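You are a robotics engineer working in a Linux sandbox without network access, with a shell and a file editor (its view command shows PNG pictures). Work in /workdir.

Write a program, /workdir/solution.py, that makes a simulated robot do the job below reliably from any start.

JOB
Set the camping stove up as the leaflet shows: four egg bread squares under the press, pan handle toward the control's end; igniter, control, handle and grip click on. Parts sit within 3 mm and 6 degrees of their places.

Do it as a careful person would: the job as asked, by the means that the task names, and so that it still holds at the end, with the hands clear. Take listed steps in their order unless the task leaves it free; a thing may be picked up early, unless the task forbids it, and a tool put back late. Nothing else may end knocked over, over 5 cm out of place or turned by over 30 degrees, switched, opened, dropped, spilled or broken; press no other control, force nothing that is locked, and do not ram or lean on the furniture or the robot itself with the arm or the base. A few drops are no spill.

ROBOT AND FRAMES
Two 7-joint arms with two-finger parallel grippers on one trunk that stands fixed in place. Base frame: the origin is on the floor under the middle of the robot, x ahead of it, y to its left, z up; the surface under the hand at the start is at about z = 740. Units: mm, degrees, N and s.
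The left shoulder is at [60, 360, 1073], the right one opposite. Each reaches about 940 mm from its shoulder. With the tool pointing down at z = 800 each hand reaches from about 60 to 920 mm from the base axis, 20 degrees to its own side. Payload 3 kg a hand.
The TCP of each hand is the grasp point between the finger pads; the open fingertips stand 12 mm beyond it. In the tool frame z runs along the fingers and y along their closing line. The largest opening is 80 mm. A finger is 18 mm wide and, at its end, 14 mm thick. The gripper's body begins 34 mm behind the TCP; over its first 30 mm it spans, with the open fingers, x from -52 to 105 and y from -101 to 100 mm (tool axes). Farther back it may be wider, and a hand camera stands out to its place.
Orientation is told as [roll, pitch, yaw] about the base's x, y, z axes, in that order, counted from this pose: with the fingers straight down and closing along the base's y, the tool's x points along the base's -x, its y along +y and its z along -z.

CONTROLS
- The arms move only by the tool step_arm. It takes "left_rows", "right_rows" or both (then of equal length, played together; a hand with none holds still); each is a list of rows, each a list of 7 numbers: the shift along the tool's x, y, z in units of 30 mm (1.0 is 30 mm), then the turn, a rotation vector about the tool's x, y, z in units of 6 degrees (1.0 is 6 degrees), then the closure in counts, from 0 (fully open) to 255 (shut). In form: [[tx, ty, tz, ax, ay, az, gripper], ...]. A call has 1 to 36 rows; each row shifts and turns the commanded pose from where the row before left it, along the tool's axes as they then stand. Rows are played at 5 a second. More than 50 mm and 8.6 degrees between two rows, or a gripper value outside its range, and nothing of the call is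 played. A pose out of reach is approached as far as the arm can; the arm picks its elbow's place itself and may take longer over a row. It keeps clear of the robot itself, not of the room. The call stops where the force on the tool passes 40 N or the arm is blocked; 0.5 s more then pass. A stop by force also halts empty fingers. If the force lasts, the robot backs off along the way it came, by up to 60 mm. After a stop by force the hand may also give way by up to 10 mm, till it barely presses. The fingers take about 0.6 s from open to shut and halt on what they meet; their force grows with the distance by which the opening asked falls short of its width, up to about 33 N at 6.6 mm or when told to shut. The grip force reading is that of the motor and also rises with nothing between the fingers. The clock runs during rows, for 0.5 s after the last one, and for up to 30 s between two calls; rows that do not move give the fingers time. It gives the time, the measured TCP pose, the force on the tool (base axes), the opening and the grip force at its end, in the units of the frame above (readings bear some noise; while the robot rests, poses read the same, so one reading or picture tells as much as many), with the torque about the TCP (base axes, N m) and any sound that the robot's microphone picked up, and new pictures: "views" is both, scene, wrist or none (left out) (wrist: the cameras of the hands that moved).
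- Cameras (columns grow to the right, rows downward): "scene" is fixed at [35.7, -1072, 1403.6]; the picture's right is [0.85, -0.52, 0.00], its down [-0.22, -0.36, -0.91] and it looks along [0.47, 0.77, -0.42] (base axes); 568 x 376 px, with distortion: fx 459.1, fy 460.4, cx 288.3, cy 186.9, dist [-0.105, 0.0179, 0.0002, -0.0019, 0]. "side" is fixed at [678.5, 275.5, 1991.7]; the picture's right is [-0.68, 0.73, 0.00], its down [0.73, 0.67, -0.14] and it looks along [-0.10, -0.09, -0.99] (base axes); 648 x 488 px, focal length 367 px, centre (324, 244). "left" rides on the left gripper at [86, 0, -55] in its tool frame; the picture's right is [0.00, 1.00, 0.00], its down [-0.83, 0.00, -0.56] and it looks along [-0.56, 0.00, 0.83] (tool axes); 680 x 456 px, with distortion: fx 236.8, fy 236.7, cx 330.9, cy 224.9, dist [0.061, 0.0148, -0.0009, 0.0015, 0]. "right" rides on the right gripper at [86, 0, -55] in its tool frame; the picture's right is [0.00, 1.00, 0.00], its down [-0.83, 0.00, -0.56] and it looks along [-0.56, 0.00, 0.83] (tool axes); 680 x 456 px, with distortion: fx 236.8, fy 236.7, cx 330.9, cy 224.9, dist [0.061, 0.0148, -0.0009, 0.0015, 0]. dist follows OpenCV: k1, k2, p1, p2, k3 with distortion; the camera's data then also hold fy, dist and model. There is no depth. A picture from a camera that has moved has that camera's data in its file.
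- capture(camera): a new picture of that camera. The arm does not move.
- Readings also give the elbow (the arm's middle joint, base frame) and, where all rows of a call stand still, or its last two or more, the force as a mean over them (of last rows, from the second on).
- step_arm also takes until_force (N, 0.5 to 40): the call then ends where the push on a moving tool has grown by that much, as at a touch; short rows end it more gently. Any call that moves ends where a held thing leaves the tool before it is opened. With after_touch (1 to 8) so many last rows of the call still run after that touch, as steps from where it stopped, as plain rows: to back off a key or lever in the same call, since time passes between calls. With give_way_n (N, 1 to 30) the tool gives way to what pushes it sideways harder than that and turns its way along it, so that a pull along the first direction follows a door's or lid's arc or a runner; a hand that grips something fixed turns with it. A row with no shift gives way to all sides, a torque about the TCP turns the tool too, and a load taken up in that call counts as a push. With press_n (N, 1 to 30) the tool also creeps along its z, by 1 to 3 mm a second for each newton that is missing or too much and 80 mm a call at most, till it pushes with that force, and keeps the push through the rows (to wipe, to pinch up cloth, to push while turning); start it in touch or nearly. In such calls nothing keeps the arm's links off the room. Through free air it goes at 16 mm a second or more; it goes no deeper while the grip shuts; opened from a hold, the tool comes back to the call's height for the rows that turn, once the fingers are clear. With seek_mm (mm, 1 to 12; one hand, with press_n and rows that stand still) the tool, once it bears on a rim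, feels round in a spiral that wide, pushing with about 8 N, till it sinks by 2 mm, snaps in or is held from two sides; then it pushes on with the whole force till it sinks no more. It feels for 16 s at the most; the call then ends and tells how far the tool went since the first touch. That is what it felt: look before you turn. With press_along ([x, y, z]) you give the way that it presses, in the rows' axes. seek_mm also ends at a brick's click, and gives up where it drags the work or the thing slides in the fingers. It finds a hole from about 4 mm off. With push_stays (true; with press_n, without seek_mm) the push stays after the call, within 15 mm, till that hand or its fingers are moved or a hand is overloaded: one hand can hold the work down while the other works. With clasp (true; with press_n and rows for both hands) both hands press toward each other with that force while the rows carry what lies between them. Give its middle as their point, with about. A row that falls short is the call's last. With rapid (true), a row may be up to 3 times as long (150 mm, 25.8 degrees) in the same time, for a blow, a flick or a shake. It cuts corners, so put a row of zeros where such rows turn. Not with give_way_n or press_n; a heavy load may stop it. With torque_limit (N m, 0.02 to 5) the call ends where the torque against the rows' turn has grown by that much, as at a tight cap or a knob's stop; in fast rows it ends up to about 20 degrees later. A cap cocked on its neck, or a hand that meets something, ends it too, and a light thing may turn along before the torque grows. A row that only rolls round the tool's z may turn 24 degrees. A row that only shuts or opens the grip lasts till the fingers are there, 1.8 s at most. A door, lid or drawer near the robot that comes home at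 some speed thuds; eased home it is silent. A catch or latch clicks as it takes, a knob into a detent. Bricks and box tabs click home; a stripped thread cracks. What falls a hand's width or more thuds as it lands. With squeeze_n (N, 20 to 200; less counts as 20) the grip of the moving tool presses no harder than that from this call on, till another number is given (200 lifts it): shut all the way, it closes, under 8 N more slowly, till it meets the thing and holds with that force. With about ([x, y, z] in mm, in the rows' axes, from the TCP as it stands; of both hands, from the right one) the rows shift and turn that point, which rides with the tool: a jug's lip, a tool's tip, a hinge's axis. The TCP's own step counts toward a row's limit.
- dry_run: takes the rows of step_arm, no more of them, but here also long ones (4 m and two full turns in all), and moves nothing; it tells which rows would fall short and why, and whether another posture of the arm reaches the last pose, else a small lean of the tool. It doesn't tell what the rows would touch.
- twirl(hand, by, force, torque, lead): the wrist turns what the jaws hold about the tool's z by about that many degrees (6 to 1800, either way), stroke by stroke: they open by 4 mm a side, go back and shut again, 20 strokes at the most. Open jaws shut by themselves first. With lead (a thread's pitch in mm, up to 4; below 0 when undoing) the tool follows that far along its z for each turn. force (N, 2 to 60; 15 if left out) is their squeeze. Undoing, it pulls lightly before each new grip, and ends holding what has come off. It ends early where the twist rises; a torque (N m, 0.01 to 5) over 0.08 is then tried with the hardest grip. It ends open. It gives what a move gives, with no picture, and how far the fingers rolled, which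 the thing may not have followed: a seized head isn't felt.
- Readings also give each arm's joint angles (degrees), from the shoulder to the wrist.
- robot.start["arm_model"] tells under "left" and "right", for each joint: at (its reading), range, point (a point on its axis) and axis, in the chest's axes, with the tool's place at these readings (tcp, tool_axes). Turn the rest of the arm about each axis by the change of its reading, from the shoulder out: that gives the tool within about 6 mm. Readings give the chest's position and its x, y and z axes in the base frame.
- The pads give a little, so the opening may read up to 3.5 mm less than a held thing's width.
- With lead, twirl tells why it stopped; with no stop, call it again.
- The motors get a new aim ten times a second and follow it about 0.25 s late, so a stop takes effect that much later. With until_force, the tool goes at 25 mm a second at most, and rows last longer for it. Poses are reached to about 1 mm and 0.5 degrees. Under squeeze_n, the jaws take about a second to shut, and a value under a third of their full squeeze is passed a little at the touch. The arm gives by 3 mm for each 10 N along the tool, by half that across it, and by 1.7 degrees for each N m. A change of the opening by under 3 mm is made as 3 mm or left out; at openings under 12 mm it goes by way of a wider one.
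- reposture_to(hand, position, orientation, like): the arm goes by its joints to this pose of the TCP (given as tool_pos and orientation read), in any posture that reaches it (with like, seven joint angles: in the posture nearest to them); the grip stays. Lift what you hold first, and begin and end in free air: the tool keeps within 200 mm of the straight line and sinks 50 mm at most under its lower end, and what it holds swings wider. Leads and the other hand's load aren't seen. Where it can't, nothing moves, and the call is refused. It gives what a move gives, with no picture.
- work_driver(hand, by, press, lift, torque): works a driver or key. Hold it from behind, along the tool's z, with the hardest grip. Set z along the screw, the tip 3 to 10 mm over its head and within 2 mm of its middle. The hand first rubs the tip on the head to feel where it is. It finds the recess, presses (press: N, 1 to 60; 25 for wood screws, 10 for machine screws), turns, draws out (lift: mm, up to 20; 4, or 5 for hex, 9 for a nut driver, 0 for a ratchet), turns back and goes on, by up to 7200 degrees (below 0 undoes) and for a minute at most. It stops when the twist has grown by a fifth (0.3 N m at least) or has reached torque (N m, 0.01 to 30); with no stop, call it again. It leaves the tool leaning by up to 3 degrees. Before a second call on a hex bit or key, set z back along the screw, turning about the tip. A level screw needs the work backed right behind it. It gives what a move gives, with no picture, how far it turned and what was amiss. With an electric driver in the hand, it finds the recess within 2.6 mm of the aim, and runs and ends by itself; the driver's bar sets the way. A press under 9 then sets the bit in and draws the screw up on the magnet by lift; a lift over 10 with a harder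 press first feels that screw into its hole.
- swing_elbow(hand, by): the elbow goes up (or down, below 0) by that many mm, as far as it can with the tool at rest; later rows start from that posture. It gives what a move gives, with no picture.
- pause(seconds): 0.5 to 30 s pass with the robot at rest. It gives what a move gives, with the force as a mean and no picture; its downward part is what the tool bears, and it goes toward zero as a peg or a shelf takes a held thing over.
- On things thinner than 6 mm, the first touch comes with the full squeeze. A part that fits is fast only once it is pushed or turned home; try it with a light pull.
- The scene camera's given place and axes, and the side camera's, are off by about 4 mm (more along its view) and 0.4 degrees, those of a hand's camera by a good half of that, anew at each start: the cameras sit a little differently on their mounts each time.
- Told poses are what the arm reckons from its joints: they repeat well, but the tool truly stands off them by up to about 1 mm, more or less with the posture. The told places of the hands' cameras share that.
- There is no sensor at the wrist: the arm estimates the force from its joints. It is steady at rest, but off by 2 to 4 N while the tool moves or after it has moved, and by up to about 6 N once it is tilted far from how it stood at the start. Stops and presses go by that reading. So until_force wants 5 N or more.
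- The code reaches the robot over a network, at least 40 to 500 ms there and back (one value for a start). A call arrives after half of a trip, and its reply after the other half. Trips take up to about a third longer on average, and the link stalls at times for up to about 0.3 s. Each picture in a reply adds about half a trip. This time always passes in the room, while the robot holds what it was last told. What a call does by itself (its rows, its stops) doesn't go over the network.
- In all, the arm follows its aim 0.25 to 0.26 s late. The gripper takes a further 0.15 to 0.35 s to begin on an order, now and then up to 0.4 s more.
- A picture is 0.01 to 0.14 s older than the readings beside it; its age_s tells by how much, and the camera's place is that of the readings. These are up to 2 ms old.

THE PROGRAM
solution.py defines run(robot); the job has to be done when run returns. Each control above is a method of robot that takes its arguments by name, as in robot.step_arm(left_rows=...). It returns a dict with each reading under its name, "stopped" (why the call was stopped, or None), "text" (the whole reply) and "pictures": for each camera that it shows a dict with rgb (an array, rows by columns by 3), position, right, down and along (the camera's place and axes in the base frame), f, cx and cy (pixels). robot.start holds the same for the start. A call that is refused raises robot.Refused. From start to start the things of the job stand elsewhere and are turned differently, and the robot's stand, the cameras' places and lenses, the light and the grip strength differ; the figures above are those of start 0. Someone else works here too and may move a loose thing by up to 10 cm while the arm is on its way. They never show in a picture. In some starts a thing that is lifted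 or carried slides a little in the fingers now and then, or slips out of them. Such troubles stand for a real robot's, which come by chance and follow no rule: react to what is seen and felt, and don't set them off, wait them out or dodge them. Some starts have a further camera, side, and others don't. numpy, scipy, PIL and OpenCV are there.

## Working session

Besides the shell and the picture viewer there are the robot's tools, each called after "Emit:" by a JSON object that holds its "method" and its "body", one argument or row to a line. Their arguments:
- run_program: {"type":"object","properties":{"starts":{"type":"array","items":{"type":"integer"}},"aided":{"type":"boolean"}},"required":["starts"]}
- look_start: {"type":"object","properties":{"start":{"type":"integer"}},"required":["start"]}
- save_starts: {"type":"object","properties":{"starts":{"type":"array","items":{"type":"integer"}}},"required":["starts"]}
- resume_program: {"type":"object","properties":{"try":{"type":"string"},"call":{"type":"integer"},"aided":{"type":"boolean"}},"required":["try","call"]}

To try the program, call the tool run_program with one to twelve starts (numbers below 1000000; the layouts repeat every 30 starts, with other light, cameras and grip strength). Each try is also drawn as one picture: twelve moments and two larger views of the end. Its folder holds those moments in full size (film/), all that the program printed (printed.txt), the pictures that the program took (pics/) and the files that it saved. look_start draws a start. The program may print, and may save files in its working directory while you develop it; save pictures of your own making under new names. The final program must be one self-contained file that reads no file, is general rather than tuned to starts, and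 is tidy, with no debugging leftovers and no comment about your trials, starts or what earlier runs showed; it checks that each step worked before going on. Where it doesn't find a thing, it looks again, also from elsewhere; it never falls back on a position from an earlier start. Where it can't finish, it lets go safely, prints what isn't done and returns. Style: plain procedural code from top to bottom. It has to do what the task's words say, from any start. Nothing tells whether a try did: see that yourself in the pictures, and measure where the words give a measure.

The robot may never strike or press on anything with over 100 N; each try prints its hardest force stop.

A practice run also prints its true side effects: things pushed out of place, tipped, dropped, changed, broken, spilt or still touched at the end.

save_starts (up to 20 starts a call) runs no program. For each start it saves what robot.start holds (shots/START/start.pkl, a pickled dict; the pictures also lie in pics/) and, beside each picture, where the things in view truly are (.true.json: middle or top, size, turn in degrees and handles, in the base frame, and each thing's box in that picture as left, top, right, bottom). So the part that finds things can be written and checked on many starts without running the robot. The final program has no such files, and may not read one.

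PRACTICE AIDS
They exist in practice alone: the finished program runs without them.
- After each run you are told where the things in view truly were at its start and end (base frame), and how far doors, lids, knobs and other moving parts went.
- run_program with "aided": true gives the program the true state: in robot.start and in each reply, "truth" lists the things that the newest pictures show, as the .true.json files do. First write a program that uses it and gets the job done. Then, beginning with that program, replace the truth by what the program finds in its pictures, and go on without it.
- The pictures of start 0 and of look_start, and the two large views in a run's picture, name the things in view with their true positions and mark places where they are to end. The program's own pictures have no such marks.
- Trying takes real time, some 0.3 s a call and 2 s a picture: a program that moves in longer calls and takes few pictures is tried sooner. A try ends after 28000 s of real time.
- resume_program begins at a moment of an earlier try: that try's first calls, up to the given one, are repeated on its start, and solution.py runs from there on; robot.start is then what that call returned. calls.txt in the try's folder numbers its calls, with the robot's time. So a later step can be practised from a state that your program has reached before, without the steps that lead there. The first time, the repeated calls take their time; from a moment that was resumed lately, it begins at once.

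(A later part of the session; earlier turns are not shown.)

```bash
cd /workdir && for r in 9 12; do echo == $r; grep " T bread" runs/036_start$r/log.txt | cut -c16- | sed 's/pre //; s/ask //' | awk '/ d/{print; next} {split($5,a,"/"); split($9,b,"/"); s=s" "$1$2":"$3">"$4 a[1]"/"a[2]">"b[1]"/"b[2]} END{print s}' | cut -c1-1800; done
```

```text
== 9
1 r 53.1 48.6: 47.1/2.8 d0.6 [47.7] 47.1/2.4 47.1/2.2 46.8/2.2 47.1/3.0 47.1/2.5
1 r 53.1 48.6: 47.1/2.7 dNone 47.1/2.7 47.1/2.3 47.1/3.0 47.1/2.0
1 r 52.8 48.6: 47.1/3.3 d0.6 [47.7] 47.1/2.7 47.1/3.0 47.1/2.6 47.1/3.2 47.1/2.5
1 r 52.8 48.6: 47.1/3.2 d0.9 [48.0] 47.1/3.1 47.1/2.9 47.1/2.3 47.1/2.7 47.1/3.2
1 r 53.1 48.6: 47.1/2.5 d0.9 [48.0] 47.1/3.2 47.1/2.6 47.1/2.7 47.1/2.8 47.1/3.1
2 l 52.8 48.6: 46.5/1.6 d0.9 [47.4] 48.3/4.3 47.4/2.4 47.1/1.2 47.4/1.8 47.1/1.8
2 l 52.5 48.3: 46.8/2.3 dNone 46.8/1.5 46.5/1.3 46.8/2.3 46.5/1.3
2 l 52.8 48.6: 46.8/2.3 d0.6 [47.4] 46.8/2.0 46.8/0.7 46.8/1.7 46.8/1.8 46.8/2.0
2 l 52.5 48.3: 46.8/2.1 d0.6 [47.4] 46.5/1.5 46.8/1.9 46.5/1.3 46.5/1.9 46.8/2.3
2 l 52.5 48.6: 46.8/1.6 d0.9 [47.7] 47.4/1.8 47.1/1.1 47.4/1.5 47.1/1.5 47.4/1.6
2 l 52.5 48.6: 46.8/2.4 dNone 49.8/0.1 49.8/0.1 49.8/0.1 49.8/0.1
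2 l 52.8 48.3: 46.5/1.3 dNone 46.8/2.3 46.8/2.2 46.8/2.0 46.8/2.4
3 l 52.5 48.3: 46.5/1.8 d0.6 [47.1] 46.5/1.4 46.5/1.7 46.5/1.5 46.5/1.5 46.5/1.2
3 l 52.8 48.3: 46.8/1.3 dNone 46.8/1.2 46.8/1.0 46.8/1.3 46.8/2.1
3 l 52.8 48.3: 46.8/1.7 d0.6 [47.4] 46.8/1.7 46.8/1.4 46.8/1.9 46.8/1.9 46.5/2.6
3 l 52.8 48.3: 46.8/1.7 d0.9 [47.7] 46.5/1.7 46.5/1.5 46.8/1.4 46.8/1.7 46.5/1.2
3 l 52.8 48.6: 46.8/1.6 dNone 49.5/0.0 49.5/0.1 49.5/0.0 49.5/0.1
3 l 52.5 48.3: 46.5/1.4 dNone 49.5/0.0 49.5/0.0 49.5/0.1 49.5/0.0
3 l 52.8 48.3: 46.5/0.8 d0.6 [47.1] 46.8/1.8 46.5/1.3 46.8/2.5 46.5/1.2 46.8/1.8
3 l 52.8 48.3: 46.8/2.2 dNone 46.8/1.7 46.5/1.4 46.8/1.8 46.8/1.5
4 l 52.8 48.3: 46.5/0.6 dNone 49.5/0.0 49.5/0.0 49.5/0.1 49.5/0.0
4 l 52.8 48.3: 46.8/1.5 dNone 49.5/0.0 49.5/0.0 49.5/0.1 49.5/0.1
4 l 52.8 48.3: 46.5/1.4 d0.6 [47.1] 46.5/1.3 46.5/1.2 46.5/0.9 46.5/1.8 46.5/1.7
4 l 52.8 48.3: 46.5/1.4 dNone 46.8/1.6 46.8/1.5 46.5/2.0 46.8/1.3
 1r:53.1>48.3:49.2/2.9>49.2/2.8 1r:53.1>48.6:48.9/2.6>49.2/3.2 1r:53.1>48.3:48.9/2.5>48.9/2.8 1r:53.1>48.3:48.9/2.9>48.9/2.9 1r:53.1>48.3:48.9/3.2>48.9/3.5 1r:53.1>48.3:49.2/3.3>49.2/3.3 1r:53.1>48.6:49.2/2.7>49.2/3.3 1r:53.1>48.3:49.2/2.9>49.2/3.0 1r:53.1>48.6:48.9/3.1>49.2/3.1 1r:53.1>48.3:49.2/3.3>49.2/3.1 1r:52.2>48.3:49.2/3.1>49.2/2.7 1r:53.1>48.6:49.2/3.1>49.2/2.6 1r:53.1>48.3:49.2/3.5>49.2/2.6 2l:53.1>48.6:48.3/0.0>48.6/1.5 2l:52.5>48.3:48.3/0.2>48.6/0.9 2l:52.2>48.6:48.6/0.8>48.6/0.9 2l:52.5>48.3:48.3/0.0>48.6/0.9 2l:52.5>48.6:48.6/1.1>48.6/1.1 2l:52.5>48.3:49.5/0.0>49.5/0.1 2l:52.5>48.6:48.6/0.7>48.6/0.8 2l:52.5>48.3:48.3/0.1>48.6/1.4 2l:53.1>48.3:48.6/2.0>48.6/1.5 2l:52.5>48.6:48.9/1.4>48.9/0.9 2l:52.2>48.3:48.9/1.0>48.9/1.9 3l:52.8>48.6:48.3/0.4>48.6/1.0 3l:52.8>48.6:48.9/1.2>49.2/0.9 3l:53.1>48.3:48.6/1.3>48.3/1.2 3l:52.5>48.6:48.6/1.2>48.6/0.0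 3l:52.8>48.6:48.6/1.2>48.6/1.4 3l:52.8>48.6:49.8/0.1>49.8/0.1 3l:52.5>48.6:48.9/1.3>48.9/0.6 3l:52.5>48.6:49.2/1.6>48.9/2.1 3l:53.1>48.3:48.6/2.1>48.3/0.7 3l:52.5>48.6:48.9/1.0>49.2/1.8 4l:52.8>48.6:48.9/0.7>48.9/0.0 4l:53.1>48.3:48.3/1.2>48.6/1.0 4l:52.2>48.6:48.6/0.7>48.6/0.9 4l:52.8>48.3:49.5/0.0>49.5/0.2 4l:52.5>48.6:48.9/0.3>48.9/1.2 4l:52.5>48.6:48.9/0.6>48.6/0.7 4l:52.8>48.3:48.3/0.9>48.0/0.9 4l:52.2>48.6:48.6/1.4>48.6/1.2 4l:52.5>48.3:49.5/0.1>49.5/0.1 4l:52.5>48.6:48.9/0.9>48.9/1.1 4l:52.5>48.6:48.6/0.5>48.9/1.4 4l:52.5>48.6:49.2/1.7>48.9/1.1 4l:53.1>48.3:48.3/1.2>48.3/0.6 4l:52.5>48.6:48.6/0.6>48.6/1.2
== 12
1 r 53.0 48.6: 46.8/1.9 d0.6 [47.4] 47.4/2.1 47.4/2.3 47.4/1.9 47.4/2.3 47.4/2.4
1 r 52.5 48.3: 46.6/1.4 d0.6 [47.1] 46.9/2.5 46.8/1.8 46.8/2.1 46.8/2.3 46.9/2.8
1 r 52.9 48.6: 46.8/2.2 d0.9 [47.7] 48.8/7.1 47.3/3.3 47.3/2.4 47.3/2.2 47.3/2.2
1 r 52.9 48.6: 46.9/3.0 d0.6 [47.4] 46.9/1.9 46.9/2.2 46.9/2.5 46.9/3.0 46.8/1.9
1 r 52.7 48.6: 46.9/3.0 d0.9 [47.7] 46.9/2.3 46.9/2.1 46.9/3.1 46.9/2.6 46.9/3.2
1 r 52.7 48.6: 46.9/2.7 dNone 49.8/0.0 49.8/0.0 49.8/0.1 49.8/0.1
1 r 52.5 48.6: 46.9/2.7 d0.6 [47.4] 46.9/3.0 46.9/2.4 46.9/3.0 46.9/2.0 46.9/3.2
1 r 52.9 48.6: 47.1/3.0 d0.9 [48.0] 47.1/3.1 46.9/3.1 46.9/2.9 46.8/2.0 46.9/2.9
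1 r 52.7 48.6: 46.9/3.0 dNone 46.9/2.6 47.1/3.1 46.9/2.7 46.9/2.7
2 l 52.7 48.3: 46.6/1.2 d0.9 [47.4] 47.4/2.9 46.8/0.5 46.8/0.5 46.9/1.2 46.9/1.7
2 l 52.7 48.3: 46.6/1.9 d0.6 [47.1] 46.9/1.1 46.8/0.8 46.8/1.6 46.8/1.5 46.8/1.8
2 l 52.7 48.3: 46.2/1.1 d0.6 [46.7] 46.8/1.4 46.6/1.3 46.8/1.4 46.8/1.2 46.8/1.7
3 r 52.5 48.6: 46.8/2.1 d0.9 [47.7] 47.3/1.5 47.4/2.0 47.4/2.0 47.4/2.6 47.4/2.3
3 r 52.4 48.3: 46.8/2.0 d0.9 [47.7] 46.6/0.9 46.9/2.3 46.9/2.7 46.8/2.1 46.9/1.8
3 r 52.9 48.6: 46.8/2.6 dNone 49.8/0.0 49.8/0.1 49.8/0.1 49.8/0.0
3 r 52.9 48.3: 46.9/2.7 dNone 46.9/2.4 46.9/2.8 46.9/2.5 46.9/2.7
3 r 53.0 48.6: 47.1/3.2 d0.6 [47.7] 46.8/2.0 46.9/2.4 46.9/2.8 46.9/2.1 46.9/2.6
3 r 52.9 48.6: 46.9/2.5 d0.9 [47.7] 46.9/2.2 46.9/2.5 46.9/2.5 46.9/2.5 46.9/3.2
3 r 52.9 48.6: 46.9/2.4 dNone 46.9/3.3 46.9/3.4 49.8/0.0 49.8/0.1
3 r 53.0 48.6: 46.9/2.8 d0.9 [47.7] 46.9/2.5 46.9/1.7 46.9/3.1 46.9/2.9 46.9/2.6
3 r 52.9 48.6: 46.9/2.2 dNone 46.9/2.7 46.9/2.9 46.9/3.4 46.9/2.7
4 l 52.9 48.6: 46.9/2.9 d0.9 [47.7] 46.9/2.6 46.9/3.0 46.9/2.5 46.9/2.6 46.9/2.8
4 l 52.7 48.6: 46.9/2.5 dNone 46.9/2.5 46.9/3.2 49.8/0.1 49.8/0.0
4 l 52.9 48.3: 46.9/2.7 dNone 46.9/2.2 46.9/2.8 46.9/2.6 46.9/3.0
4 l 52.9 48.6: 46.9/2.9 d0.6 [47.4] 47.4/2.8 47.4/2.4 47.6/2.7 47.4/2.8 47.4/2.6
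4 l 52.5 48.3: 46.9/2.7 d0.6 [47.4] 46.9/3.2 46.9/2.9 46.9/2.8 46.9/3.2 46.9/2.5
4 l 52.9 48.6: 46.8/2.5 d0.9 [47.7] 49.6/0.0 47.3/2.4 47.3/1.9 47.3/1.9 47.1/1.6
4 l 52.9 48.6: 46.8/1.4 dNone 49.8/0.2 49.8/0.1 49.8/0.1 49.8/0.1
 1r:52.4>48.3:48.6/0.1>48.5/2.5 1r:52.5>48.6:49.1/1.8>49.1/1.9 1r:53.2>48.3:49.0/2.6>49.0/2.8 1r:53.0>48.3:48.6/2.4>48.6/2.4 1r:52.9>48.3:48.6/2.4>48.6/3.1 1r:52.9>48.3:48.6/2.6>48.6/3.0 1r:53.0>48.3:48.6/2.6>48.6/2.9 1r:52.9>48.3:48.6/2.3>48.6/2.7 1r:52.9>48.3:48.6/2.9>48.6/2.2 2l:53.0>48.6:49.6/0.0>49.6/0.1 2l:52.5>48.3:49.5/0.1>49.5/0.2 2l:52.5>48.6:48.8/0.9>49.0/1.4 2l:52.9>48.6:49.6/0.0>49.6/0.1 2l:52.5>48.3:49.5/0.0>49.5/0.1 2l:52.5>48.6:48.6/0.4>48.8/1.6 2l:52.9>48.6:49.0/1.0>49.0/0.9 2l:53.0>48.3:48.5/1.4>48.5/0.7 2l:52.4>48.6:48.5/1.4>48.5/1.0 2l:52.5>48.3:49.5/0.1>49.5/0.0 2l:52.4>48.6:48.6/1.2>48.6/0.3 2l:52.7>48.6:49.0/0.7>49.0/1.3 2l:52.9>48.3:48.3/1.3>48.1/1.0 2l:52.4>48.6:48.5/1.2>48.5/1.0 2l:52.5>48.3:48.6/0.1>48.3/0.4 3r:52.7>48.6:49.0/1.8>49.0/0.8 3r:53.0>48.3:48.5/1.3>48.6/2.3 3r:53.0>48.3:48.8/2.8>49.0/3.3 3r:53.0>48.3:48.8/3.2>48.8/2.6 3r:52.9>48.3:48.6/2.5>48.6/2.6 3r:52.5>48.6:49.1/2.2>49.1/2.3 3r:53.2>48.3:49.0/3.0>49.0/2.3 3r:53.0>48.3:48.6/2.0>48.8/3.1 3r:52.9>48.3:48.6/2.5>48.8/2.8 4l:52.4>48.6:49.1/2.8>49.1/3.0 4l:53.2>48.3:49.0/3.2>49.0/2.6 4l:52.9>48.3:48.6/2.9>48.6/3.1 4l:53.2>48.3:48.6/1.6>48.8/1.8 4l:52.9>48.3:48.5/1.2>48.5/2.0 4l:52.4>48.6:49.0/1.9>49.0/2.0 4l:53.0>48.3:48.6/1.5>48.6/2.0 4l:52.4>48.6:49.0/2.1>49.0/2.0 4l:52.9>48.3:48.5/1.9>48.5/1.8 4l:52.4>48.6:49.1/2.6>49.1/2.4 4l:53.2>48.3:49.0/2.6>49.0/2.9
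```

```bash
cd /workdir && wc -l src/*.py && cat src/a_shapes.py src/b_look.py
```

```text
  213 src/a_shapes.py
  209 src/b_look.py
  215 src/c_find.py
  277 src/d_arm.py
  203 src/e_plan.py
  192 src/f_survey.py
  173 src/g_job.py
  300 src/h_main.py
 1782 total
"""Sets up the camping stove as its leaflet shows.

The hand cameras find the parts by colour and measure them by their edges. Each grip
and each path is checked against a height map of the table before the arm moves, and
each part is measured again once it is in its place. Units: mm, degrees, N.
"""
import contextlib
import itertools

import cv2
import numpy as np
from numpy.linalg import inv as inverse
from scipy.spatial.transform import Rotation

SIDE = {'left': 1, 'right': -1}
DOWN = np.diag([-1.0, 1.0, -1.0])
UP = np.array([0.0, 0.0, 1.0])
LENS = np.array([86.0, 0.0, -55.0])
TABLE = 740.0

# All that the program has learnt about the robot and the room.
W = {}


# ---------------------------------------------------------------- poses

def vec(*values):
    return np.array(values, float)


def unit(v):
    return v / (np.linalg.norm(v, axis=-1, keepdims=True) + 1e-9)


def turn(rotvec):
    return Rotation.from_rotvec(np.radians(np.asarray(rotvec, float))).as_matrix()


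def spin(angle):
    return turn([0, 0, angle])


def wrap(angle, period=360.0):
    return (angle + period / 2) % period - period / 2


def pose(p=(0, 0, 0), R=np.eye(3)):
    T = np.eye(4)
    T[:3, :3], T[:3, 3] = R, p
    return T


def flat(x, y, z, yaw=0.0):
    return pose((x, y, z), spin(yaw))


def moved(T, shift):
    return pose(T[:3, 3] + shift, T[:3, :3])


def carry(T, points):
    return points @ T[:3, :3].T + T[:3, 3]


def heading(v):
    return np.degrees(np.arctan2(v[1], v[0]))


def tilt(T):
    return np.degrees(np.arccos(np.clip(T[2, 2], -1, 1)))


def apart(A, B):
    return np.linalg.norm(A[:2, 3] - B[:2, 3])


def attitude(yaw=0.0, pitch=0.0, roll=0.0):
    """Tool axes. The camera looks toward yaw, and a positive pitch lifts it."""
    return spin(yaw) @ turn([roll, pitch, 0]) @ DOWN


# ---------------------------------------------------------------- shapes of the parts

def block(a, b, r, z0, z1, x=0.0, y=0.0, yaw=0.0, wall=np.inf, flare=0.0, bead=0.0, tone=None, edges='t'):
    """A prism with half sizes a and b and corner radius r, narrower by flare at its foot.

    edges names the outlines that show well: top, bottom, inner top, inner underside and sides.
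    bead is the radius to which the top edges are rounded; they then show only against what lies behind.
    """
    return dict(a=a, b=b, r=r, z0=z0, z1=z1, at=flat(x, y, 0, yaw), wall=wall, flare=flare, bead=bead,
                tone=tone, edges=edges)


def disc(r, z0, z1, **more):
    return block(r, r, r, z0, z1, **more)


def radial(r0, r1, width, z0, z1, yaw, **more):
    x, y, _ = spin(yaw) @ vec((r0 + r1) / 2, 0, 0)
    return block((r1 - r0) / 2, width / 2, 0.5, z0, z1, x, y, yaw, **more)


DIAGONALS = (45, 135, 225, 315)
SHAPES = {
    'stove': [block(117.9, 87.6, 1, 54, 57.5, tone='grey'), block(120, 90, 5, 0, 54, edges=''),
              disc(49.1, 57.5, 62, x=-30), disc(7.9, 62, 74.3, x=-30, tone='brass', edges='ts'),
              disc(3.3, 58, 69.5, x=88, y=-55, edges='ts'), disc(3, 62, 74, x=-30, y=-40, edges=''),
              block(5, 8, 1, 20, 34, x=60, y=97, edges='')],
    'pan': [block(79.3, 79.3, 16, 0, 27, wall=2.3, flare=4, bead=0.9, edges='ti'),
            block(75, 75, 10, 0, 3.6, tone='dark', edges=''),
            block(16.5, 11, 0.5, 19.5, 23, x=96.5, tone='grey'), disc(3.3, 23, 33, x=100, edges='')],
    'bowl': [disc(80, 0, 15, wall=3, flare=2.4), disc(77, 0, 2.8, wall=24.6, tone='grey', edges='i')],
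    'press': [block(66, 66, 10, 0, 5.3, tone='grey'), disc(11.3, 5.3, 21, edges='ts'), disc(3.3, 21, 34, edges='')],
    'stand': [disc(73.6, 0, 5.4, wall=6.8, tone='dark', edges='tbiu')]
    + [radial(35, 73, 4.7, 36, 47, a, tone='dark', edges='tb') for a in DIAGONALS]
    + [radial(65, 73, 4.7, 6, 36, a, edges='') for a in DIAGONALS],
    'bread': [block(24.1, 24.1, 6, 0, 17.4, tone='yellow')],
    'grip': [disc(17, 20.5, 24, tone='red'), disc(15.1, 24, 26, flare=-1.9), disc(11.7, 0, 20.5, edges='bs')],
    'ring': [disc(28, 0, 11.2, wall=10.7, tone='brass', edges='tis')],
    'cover': [disc(27.9, 5.3, 14, bead=1.6, tone='dark', edges='tbs'), disc(16, 0, 5.3, edges='')],
    'base': [disc(27, 0, 18.2, wall=18.7, tone='grey', edges='ts'), disc(16.4, 18.2, 23.2, wall=8.2, edges='ti')],
    'control': [disc(17, 0, 17.8, tone='dark', edges='tbs'), disc(15, 17.8, 20, flare=-2)],
    'handle': [disc(12, 0, 15.2, tone='grey'), block(51.5, 11, 3, 1, 13.8, x=63.5, tone='brown')],
    'igniter': [disc(7, 0, 22, wall=3.8, tone='grey', edges='tbus'), disc(5.05, 22, 24.1, flare=-1.95),
                disc(0.95, 24.1, 30, edges='s')],
}

# After how many degrees a part looks the same again; 0 for a round one.
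PERIOD = dict(stove=360, pan=360, bowl=0, press=90, stand=90, bread=90, grip=0, ring=0, cover=0,
              base=0, control=0, handle=360, igniter=0)

# How the parts rest that can lie on their side.
LYING = dict(igniter=pose((-12, 0, 7), turn([0, 90, 0])), grip=pose((-16, 0, 11.4), turn([0, 76, 0])))


def kind(name):
    return name.split()[0]


def beyond(s, q):
    """How far points in a prism's own axes lie outside its top outline."""
    dx, dy = np.abs(q[..., 0]) - s['a'] + s['r'], np.abs(q[..., 1]) - s['b'] + s['r']
    return np.hypot(np.maximum(dx, 0), np.maximum(dy, 0)) + np.minimum(np.maximum(dx, dy), 0) - s['r']


def inside(name, points, skin=0.0):
    """Which points in the part's frame lie within skin of its material."""
    hit = np.zeros(points.shape[:-1], bool)
    for s in SHAPES[kind(name)]:
        q = carry(inverse(s['at']), points)
        d = beyond(s, q) + s['flare'] * (s['z1'] - q[..., 2]) / (s['z1'] - s['z0'])
        top = s['z1'] - s['bead'] + skin
        hit |= (d < skin) & (d > -s['wall'] - skin) & (q[..., 2] > s['z0'] - skin) & (q[..., 2] < top)
    return hit


def loop(s, z, inset, step):
    """Points and tangents round a prism, inset from its top outline."""
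    r = max(s['r'] - inset, 0.1)
    a, b = s['a'] - s['r'], s['b'] - s['r']
    points, tangents = [], []
    for k, (u, v) in enumerate([(a, b), (b, a)] * 2):
        length = 2 * v + np.pi * r / 2
        n = max(round(length / step), 1)
        t = (np.arange(n) + 0.5) * length / n
        angle = np.maximum(t - 2 * v, 0) / r
        R = s['at'][:3, :3] @ spin(90 * k)
        points.append(np.c_[u + r * np.cos(angle), np.minimum(t - v, v) + r * np.sin(angle), 0 * t + z] @ R.T)
        tangents.append(np.c_[-np.sin(angle), np.cos(angle), 0 * t] @ R.T)
    return np.vstack(points) + s['at'][:3, 3], np.vstack(tangents)


def radius(name):
    return max(np.linalg.norm(s['at'][:2, 3]) + np.hypot(s['a'] - s['r'], s['b'] - s['r']) + s['r']
               for s in SHAPES[kind(name)])


def height(name):
    return max(s['z1'] for s in SHAPES[kind(name)])


def outline(name, eye):
    """Points and tangents on the part's edges, in its frame, as seen from eye."""
    step = 1.5 + radius(name) / 22
    lines = []
    for s in SHAPES[kind(name)]:
        for edge, z, inset, bead in (('t', s['z1'], 0, s['bead']), ('b', s['z0'], s['flare'], 0),
                                     ('i', s['z1'], s['wall'], -s['bead']), ('u', s['z0'], s['wall'], 0)):
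            if edge in s['edges']:
                points, tangents = loop(s, z - abs(bead), inset + bead, step)
                across = unit(np.cross(tangents, eye - points))
                sharp = np.sign(bead) * across[:, 2] > -0.2
                lines.append(((points + bead * across)[sharp], tangents[sharp]))
        towards = eye - s['at'][:3, 3]
        if 's' in s['edges'] and np.hypot(*towards[:2]) > 1.5 * s['r']:
            z = np.arange(s['z0'] + 1.5, s['z1'] - 1, min(step, 2.5))
            for side in (-1, 1):
                angle = heading(towards) + side * np.degrees(np.arccos(s['r'] / np.hypot(*towards[:2])))
                slant = UP + spin(angle) @ vec(s['flare'] / (s['z1'] - s['z0']), 0, 0)
                top = s['at'][:3, 3] + spin(angle) @ vec(s['r'], 0, s['z1'])
                lines.append((top + (z - s['z1'])[:, None] * slant, np.tile(slant, (len(z), 1))))
    return np.vstack([p for p, _ in lines]), np.vstack([t for _, t in lines])


def hull(name, step=4.0):
    """Points all over the part's outside, in its frame."""
    points = []
    for s in SHAPES[kind(name)]:
        for f in np.linspace(0, 1, int((s['z1'] - s['z0']) / step) + 2):
            points.append(loop(s, s['z1'] + f * (s['z0'] - s['z1']), f * s['flare'], step)[0])
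    return np.vstack(points)


# ---------------------------------------------------------------- pictures

# Edges of a finger as the hand camera sees them: tool x, y outward from the pad's face, z.
FINGER_EDGES = np.array([
    [(8.97, 14.17, 9.17), (8.28, -0.23, 9.25)], [(9.06, 9.16, 8.58), (8.87, 9.4, -6.26)],
    [(8.8, 7.68, -6.75), (-8.41, 7.86, -6.34)], [(-8.41, 7.86, -6.34), (-8.75, 0.5, -5.66)],
    [(8.97, 14.17, 9.17), (8.77, 14.42, -6.59)], [(8.78, 16.07, -6.8), (10.45, 25.13, -22.98)],
    [(10.45, 25.13, -22.98), (10.18, 25.36, -29.11)], [(-8.41, 7.86, -6.34), (-10.35, 16.22, -20.71)],
    [(10.07, 11.74, -23.18), (10.61, 11.29, -31.45)], [(10.22, 16.51, -23.2), (10.07, 11.74, -23.18)]])
FINGER_SHIFT = vec(0.3, 0.0, 0.0)

# The boxes that hold a finger: x, y outward from the pad's face, z.
FINGER_BOXES = [((-9, 9), (0, 14.4), (-7, 12)), ((-10.5, 10.5), (7, 20), (-15, -7)),
                ((-10.5, 10.5), (11, 26), (-34, -15))]


def project(view, points):
    """Pixels of points; those behind the lens or far to its side land outside the picture."""
    q = (points - view['at'][:3, 3]) @ view['at'][:3, :3]
    depth = np.maximum(q[..., 2], 1e-3)
    x, y = np.clip(q[..., 0] / depth, -3, 3), np.clip(q[..., 1] / depth, -3, 3)
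    k1, k2, p1, p2 = view['dist'][:4]
    r2 = x * x + y * y
    k = 1 + r2 * (k1 + k2 * r2)
    return np.stack([view['f'] * (x * k + 2 * p1 * x * y + p2 * (r2 + 2 * x * x)) + view['cx'],
                     view['fy'] * (y * k + p1 * (r2 + 2 * y * y) + 2 * p2 * x * y) + view['cy']], -1)


def sample(image, pixels, smooth=cv2.INTER_LINEAR):
    shape = pixels.shape[:-1]
    grid = np.ascontiguousarray(pixels, np.float32).reshape(-1, shape[-1], 2)
    return cv2.remap(image, grid, None, smooth).reshape(shape + image.shape[2:])


def finger_corners(gap, side):
    return [np.array([(x, side * (gap / 2 + y), z) for x, y, z in itertools.product(*box)])
            for box in FINGER_BOXES]


def make_view(picture, hand, at_tool, gap):
    """A hand camera's picture with its true place and a mask of what the fingers leave free."""
    view = {key: picture[key] for key in ('f', 'fy', 'cx', 'cy', 'dist')}
    view.update(at=at_tool @ W['lens'][hand], tool=at_tool, hand=hand, rgb=picture['rgb'], slopes={})
    view['soft'] = cv2.GaussianBlur(picture['rgb'].astype(np.float32), (0, 0), 0.6) + 25
    view['frame'] = np.zeros(picture['rgb'].shape[:2], np.float32)
    view['frame'][4:-20, 4:-4] = 1
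    view['free'] = view['frame'].copy()
    for side in (-1, 1):
        for corners in finger_corners(gap, side):
            rim = cv2.convexHull(project(view, carry(at_tool, corners)).round().astype(np.int32))
            cv2.fillConvexPoly(view['free'], rim, 0)
    view['free'] = cv2.erode(view['free'], np.ones((7, 7)))
    return view


def slopes(view, blur):
    """The products of the colour gradients, from which an edge of any direction can be read."""
    if blur not in view['slopes']:
        soft = np.log(cv2.GaussianBlur(view['soft'], (0, 0), blur))
        gx, gy = (cv2.Sobel(soft, -1, *order) * (blur + 0.5) / 8 for order in ((1, 0), (0, 1)))
        view['slopes'][blur] = np.dstack([(gx * gx).sum(2), (gx * gy).sum(2), (gy * gy).sum(2)])
    return view['slopes'][blur]


def hidden(points, eye, things):
    """Which points the things, given as (name, pose), hide from eye."""
    hit = np.zeros(len(points), bool)
    for name, T in things:
        starts, rays = carry(inverse(T), points), unit((eye - points) @ T[:3, :3])
        layers = np.unique([(s['z0'] + 0.4, s['z1'] - 0.4) for s in SHAPES[kind(name)]])
        lengths = np.c_[np.tile(np.geomspace(1.2, 110, 26), (len(points), 1)),
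                        np.clip((layers - starts[:, 2:]) / (rays[:, 2:] + 1e-9), 1.2, 200)]
        local = starts[:, None] + lengths[..., None] * rays[:, None]
        near = (np.abs(local[..., :2]).max(-1) < radius(name)) & (local[..., 2] < height(name))
        solid = np.zeros(near.shape, bool)
        solid[near] = inside(name, local[near], -0.25)
        hit |= solid.any(1)
    return hit


def in_sight(view, points):
    pixels = project(view, points)[None]
    ahead_of_fingers = carry(inverse(view['tool']), points)[:, 0] > 11
    return np.where(ahead_of_fingers, sample(view['frame'], pixels)[0], sample(view['free'], pixels)[0]) > 0.9


def visible_edges(name, T, view, others=()):
    eye = view['at'][:3, 3]
    points, tangents = outline(name, carry(inverse(T), eye))
    points, tangents = carry(T, points), tangents @ T[:3, :3].T
    shown = in_sight(view, points)
    shown[shown] = ~hidden(points[shown], eye, [(name, T), *others])
    return points[shown], tangents[shown]


# ---------------------------------------------------------------- fitting a shape to edges

def nudges(steps, pivot):
    """Rigid motions from rows of shifts and turns in the pivot's axes."""
    D = np.tile(np.eye(4), (len(steps), 1, 1))
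    D[:, :3, :3], D[:, :3, 3] = turn(steps[:, 3:]), steps[:, :3]
    return pivot @ D @ inverse(pivot)


def trace(view, edges, D):
    """Pixels and unit normals of the edge points under each of the motions D."""
    points, tangents = edges
    R = D[:, :3, :3].transpose(0, 2, 1)
    placed = points @ R + D[:, None, :3, 3]
    pixels = project(view, placed)
    along = project(view, placed + 0.3 * tangents @ R) - pixels
    along /= np.linalg.norm(along, axis=-1, keepdims=True) + 1e-9
    return pixels, along[..., ::-1] * [-1, 1]


def edge_strength(view, edges, D, blur):
    """For each motion and point, from 0 to 1, how well the picture has an edge of that direction."""
    pixels, n = trace(view, edges, D)
    xx, xy, yy = np.moveaxis(sample(slopes(view, blur), pixels), -1, 0)
    across = np.maximum(xx * n[..., 0] ** 2 + 2 * xy * n[..., 0] * n[..., 1] + yy * n[..., 1] ** 2, 0)
    across, along = np.sqrt(across), np.sqrt(np.maximum(xx + yy - across, 0))
    return np.maximum(across - 2 * along, 0) / (across + 0.06)


def nearest_edges(view, pixels, normals, reach):
    """How far along its normal the strongest edge near each pixel lies, and whether there is one."""
    steps = np.arange(-reach - 1, reach + 1.01, 0.5)
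    profile = sample(view['soft'], pixels[:, None] + steps[:, None] * normals[:, None], cv2.INTER_CUBIC)
    slope = np.linalg.norm(profile[:, 2:] - profile[:, :-2], axis=2)
    best = 1 + np.argmax(slope[:, 1:-1], 1)
    a, b, c = (slope[np.arange(len(best)), best + k] for k in (-1, 0, 1))
    fraction = np.clip(0.5 * (a - c) / np.minimum(a - 2 * b + c, -1e-6), -1, 1)
    return steps[best + 1] + 0.5 * fraction, (b >= a) & (b >= c) & (b > 0.03 * profile.mean((1, 2)))


def search_edges(pairs, pivot, span, tries):
    """The motion within span that lays the edges best on the pictures, found from coarse to fine."""
    rng = np.random.default_rng(0)
    pairs = [(view, (p[::len(p) // 50 + 1], t[::len(p) // 50 + 1])) for view, (p, t) in pairs]
    scales = [view['f'] / np.linalg.norm(p.mean(0) - view['at'][:3, 3]) for view, (p, _) in pairs]
    lever = np.radians(max(np.linalg.norm(p - pivot[:3, 3], axis=1).max() for _, (p, _) in pairs))
    extent = span * np.repeat([1, lever], 3)
    pitch = max((np.prod(np.maximum(2 * extent, 1)[span > 0]) / tries) ** (1 / np.count_nonzero(span)), 0.5)
    steps = rng.uniform(-1, 1, (tries, 6)) * span
    steps[0] = 0
    for _ in range(4):
        score = 0
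        for (view, edges), scale in zip(pairs, scales):
            blur = float(np.clip(2 ** np.round(np.log2(0.5 * pitch * scale)), 1, 4))
            score = score + edge_strength(view, edges, nudges(steps, pivot), blur).sum(1)
        leaders = steps[np.argsort(-score)[:12]]
        spread = np.minimum(span / 2, 0.6 * pitch / np.repeat([1, lever], 3))
        steps = np.vstack([leaders, np.repeat(leaders, 20, 0) + rng.normal(size=(240, 6)) * spread])
        steps = np.clip(steps, -span, span)
        pitch *= 0.55
    return leaders[0]


def polish_edges(pairs, pivot, span, step):
    """Least squares from step on, to a fraction of a pixel. A step of span weighs as much as one pixel's miss."""
    free = np.flatnonzero(span)
    step = step.copy()
    for reach in (2.5, 2, 1.5, 1.5, 1.5):
        D = nudges(np.vstack([step, step + 1e-3 * np.eye(6)[free]]), pivot)
        H, g = np.diag(1 / span[free] ** 2), -step[free] / span[free] ** 2
        for view, edges in pairs:
            pixels, normals = trace(view, edges, D)
            miss, found = nearest_edges(view, pixels[0], normals[0], reach)
            J = ((pixels[1:] - pixels[0]) * normals[0]).sum(-1) / 1e-3
            weight = found / (1 + (miss / (0.4 * reach)) ** 2)
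            H, g = H + (J * weight) @ J.T, g + (J * weight) @ miss
        step[free] += np.linalg.solve(H, g)
    return step


def fit(name, T, views, span, pivot=None, others=(), tries=500):
    """The pose near T that fits the views best, and the share of its edges that they confirm.

    span limits the shifts and turns along the axes of pivot, by default the room's at the part.
    """
    pivot = pose(T[:3, 3]) if pivot is None else pivot
    span = np.array(span, float)
    D = np.eye(4)[None]
    for coarse in (True, False):
        edges = [visible_edges(name, D[0] @ T, view, others) for view in views]
        pairs = [(view, (carry(inverse(D[0]), points), tangents @ D[0, :3, :3]))
                 for view, (points, tangents) in zip(views, edges) if len(points) >= 12]
        if not pairs:
            return T, 0.0
        step = search_edges(pairs, pivot, span, tries) if coarse else polish_edges(pairs, pivot, span / 4, step)
        D = nudges(step[None], pivot)
    return D[0] @ T, float(np.concatenate([edge_strength(view, edges, D, 1.0)[0] for view, edges in pairs]).mean())


def calibrate(hand, picture, at_tool, gap):
    """Finds how the hand camera really sits on its mount, from where it sees the fingers."""
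    W['lens'][hand] = inverse(at_tool) @ pose(picture['position'],
                                              np.c_[picture['right'], picture['down'], picture['along']])
    view = make_view(picture, hand, at_tool, gap)
    ends = np.vstack([(FINGER_EDGES + FINGER_SHIFT + [0, gap / 2, 0]) * [1, side, 1] for side in (-1, 1)])
    along = ends[:, 1] - ends[:, 0]
    points = ends[:, :1] + np.linspace(0.15, 0.85, 8)[:, None] * along[:, None]
    tangents = np.repeat(along / np.linalg.norm(along, axis=1, keepdims=True), 8, 0)
    pairs = [(view, (carry(at_tool, points.reshape(-1, 3)), tangents @ at_tool[:3, :3].T))]
    step = search_edges(pairs, view['at'], vec(6, 6, 12, 0, 0, 0), 8000)
    step = polish_edges(pairs, view['at'], vec(6, 6, 12, 0.4, 0.4, 0.4), step)
    W['lens'][hand] = W['lens'][hand] @ inverse(nudges(step[None], np.eye(4))[0])
```

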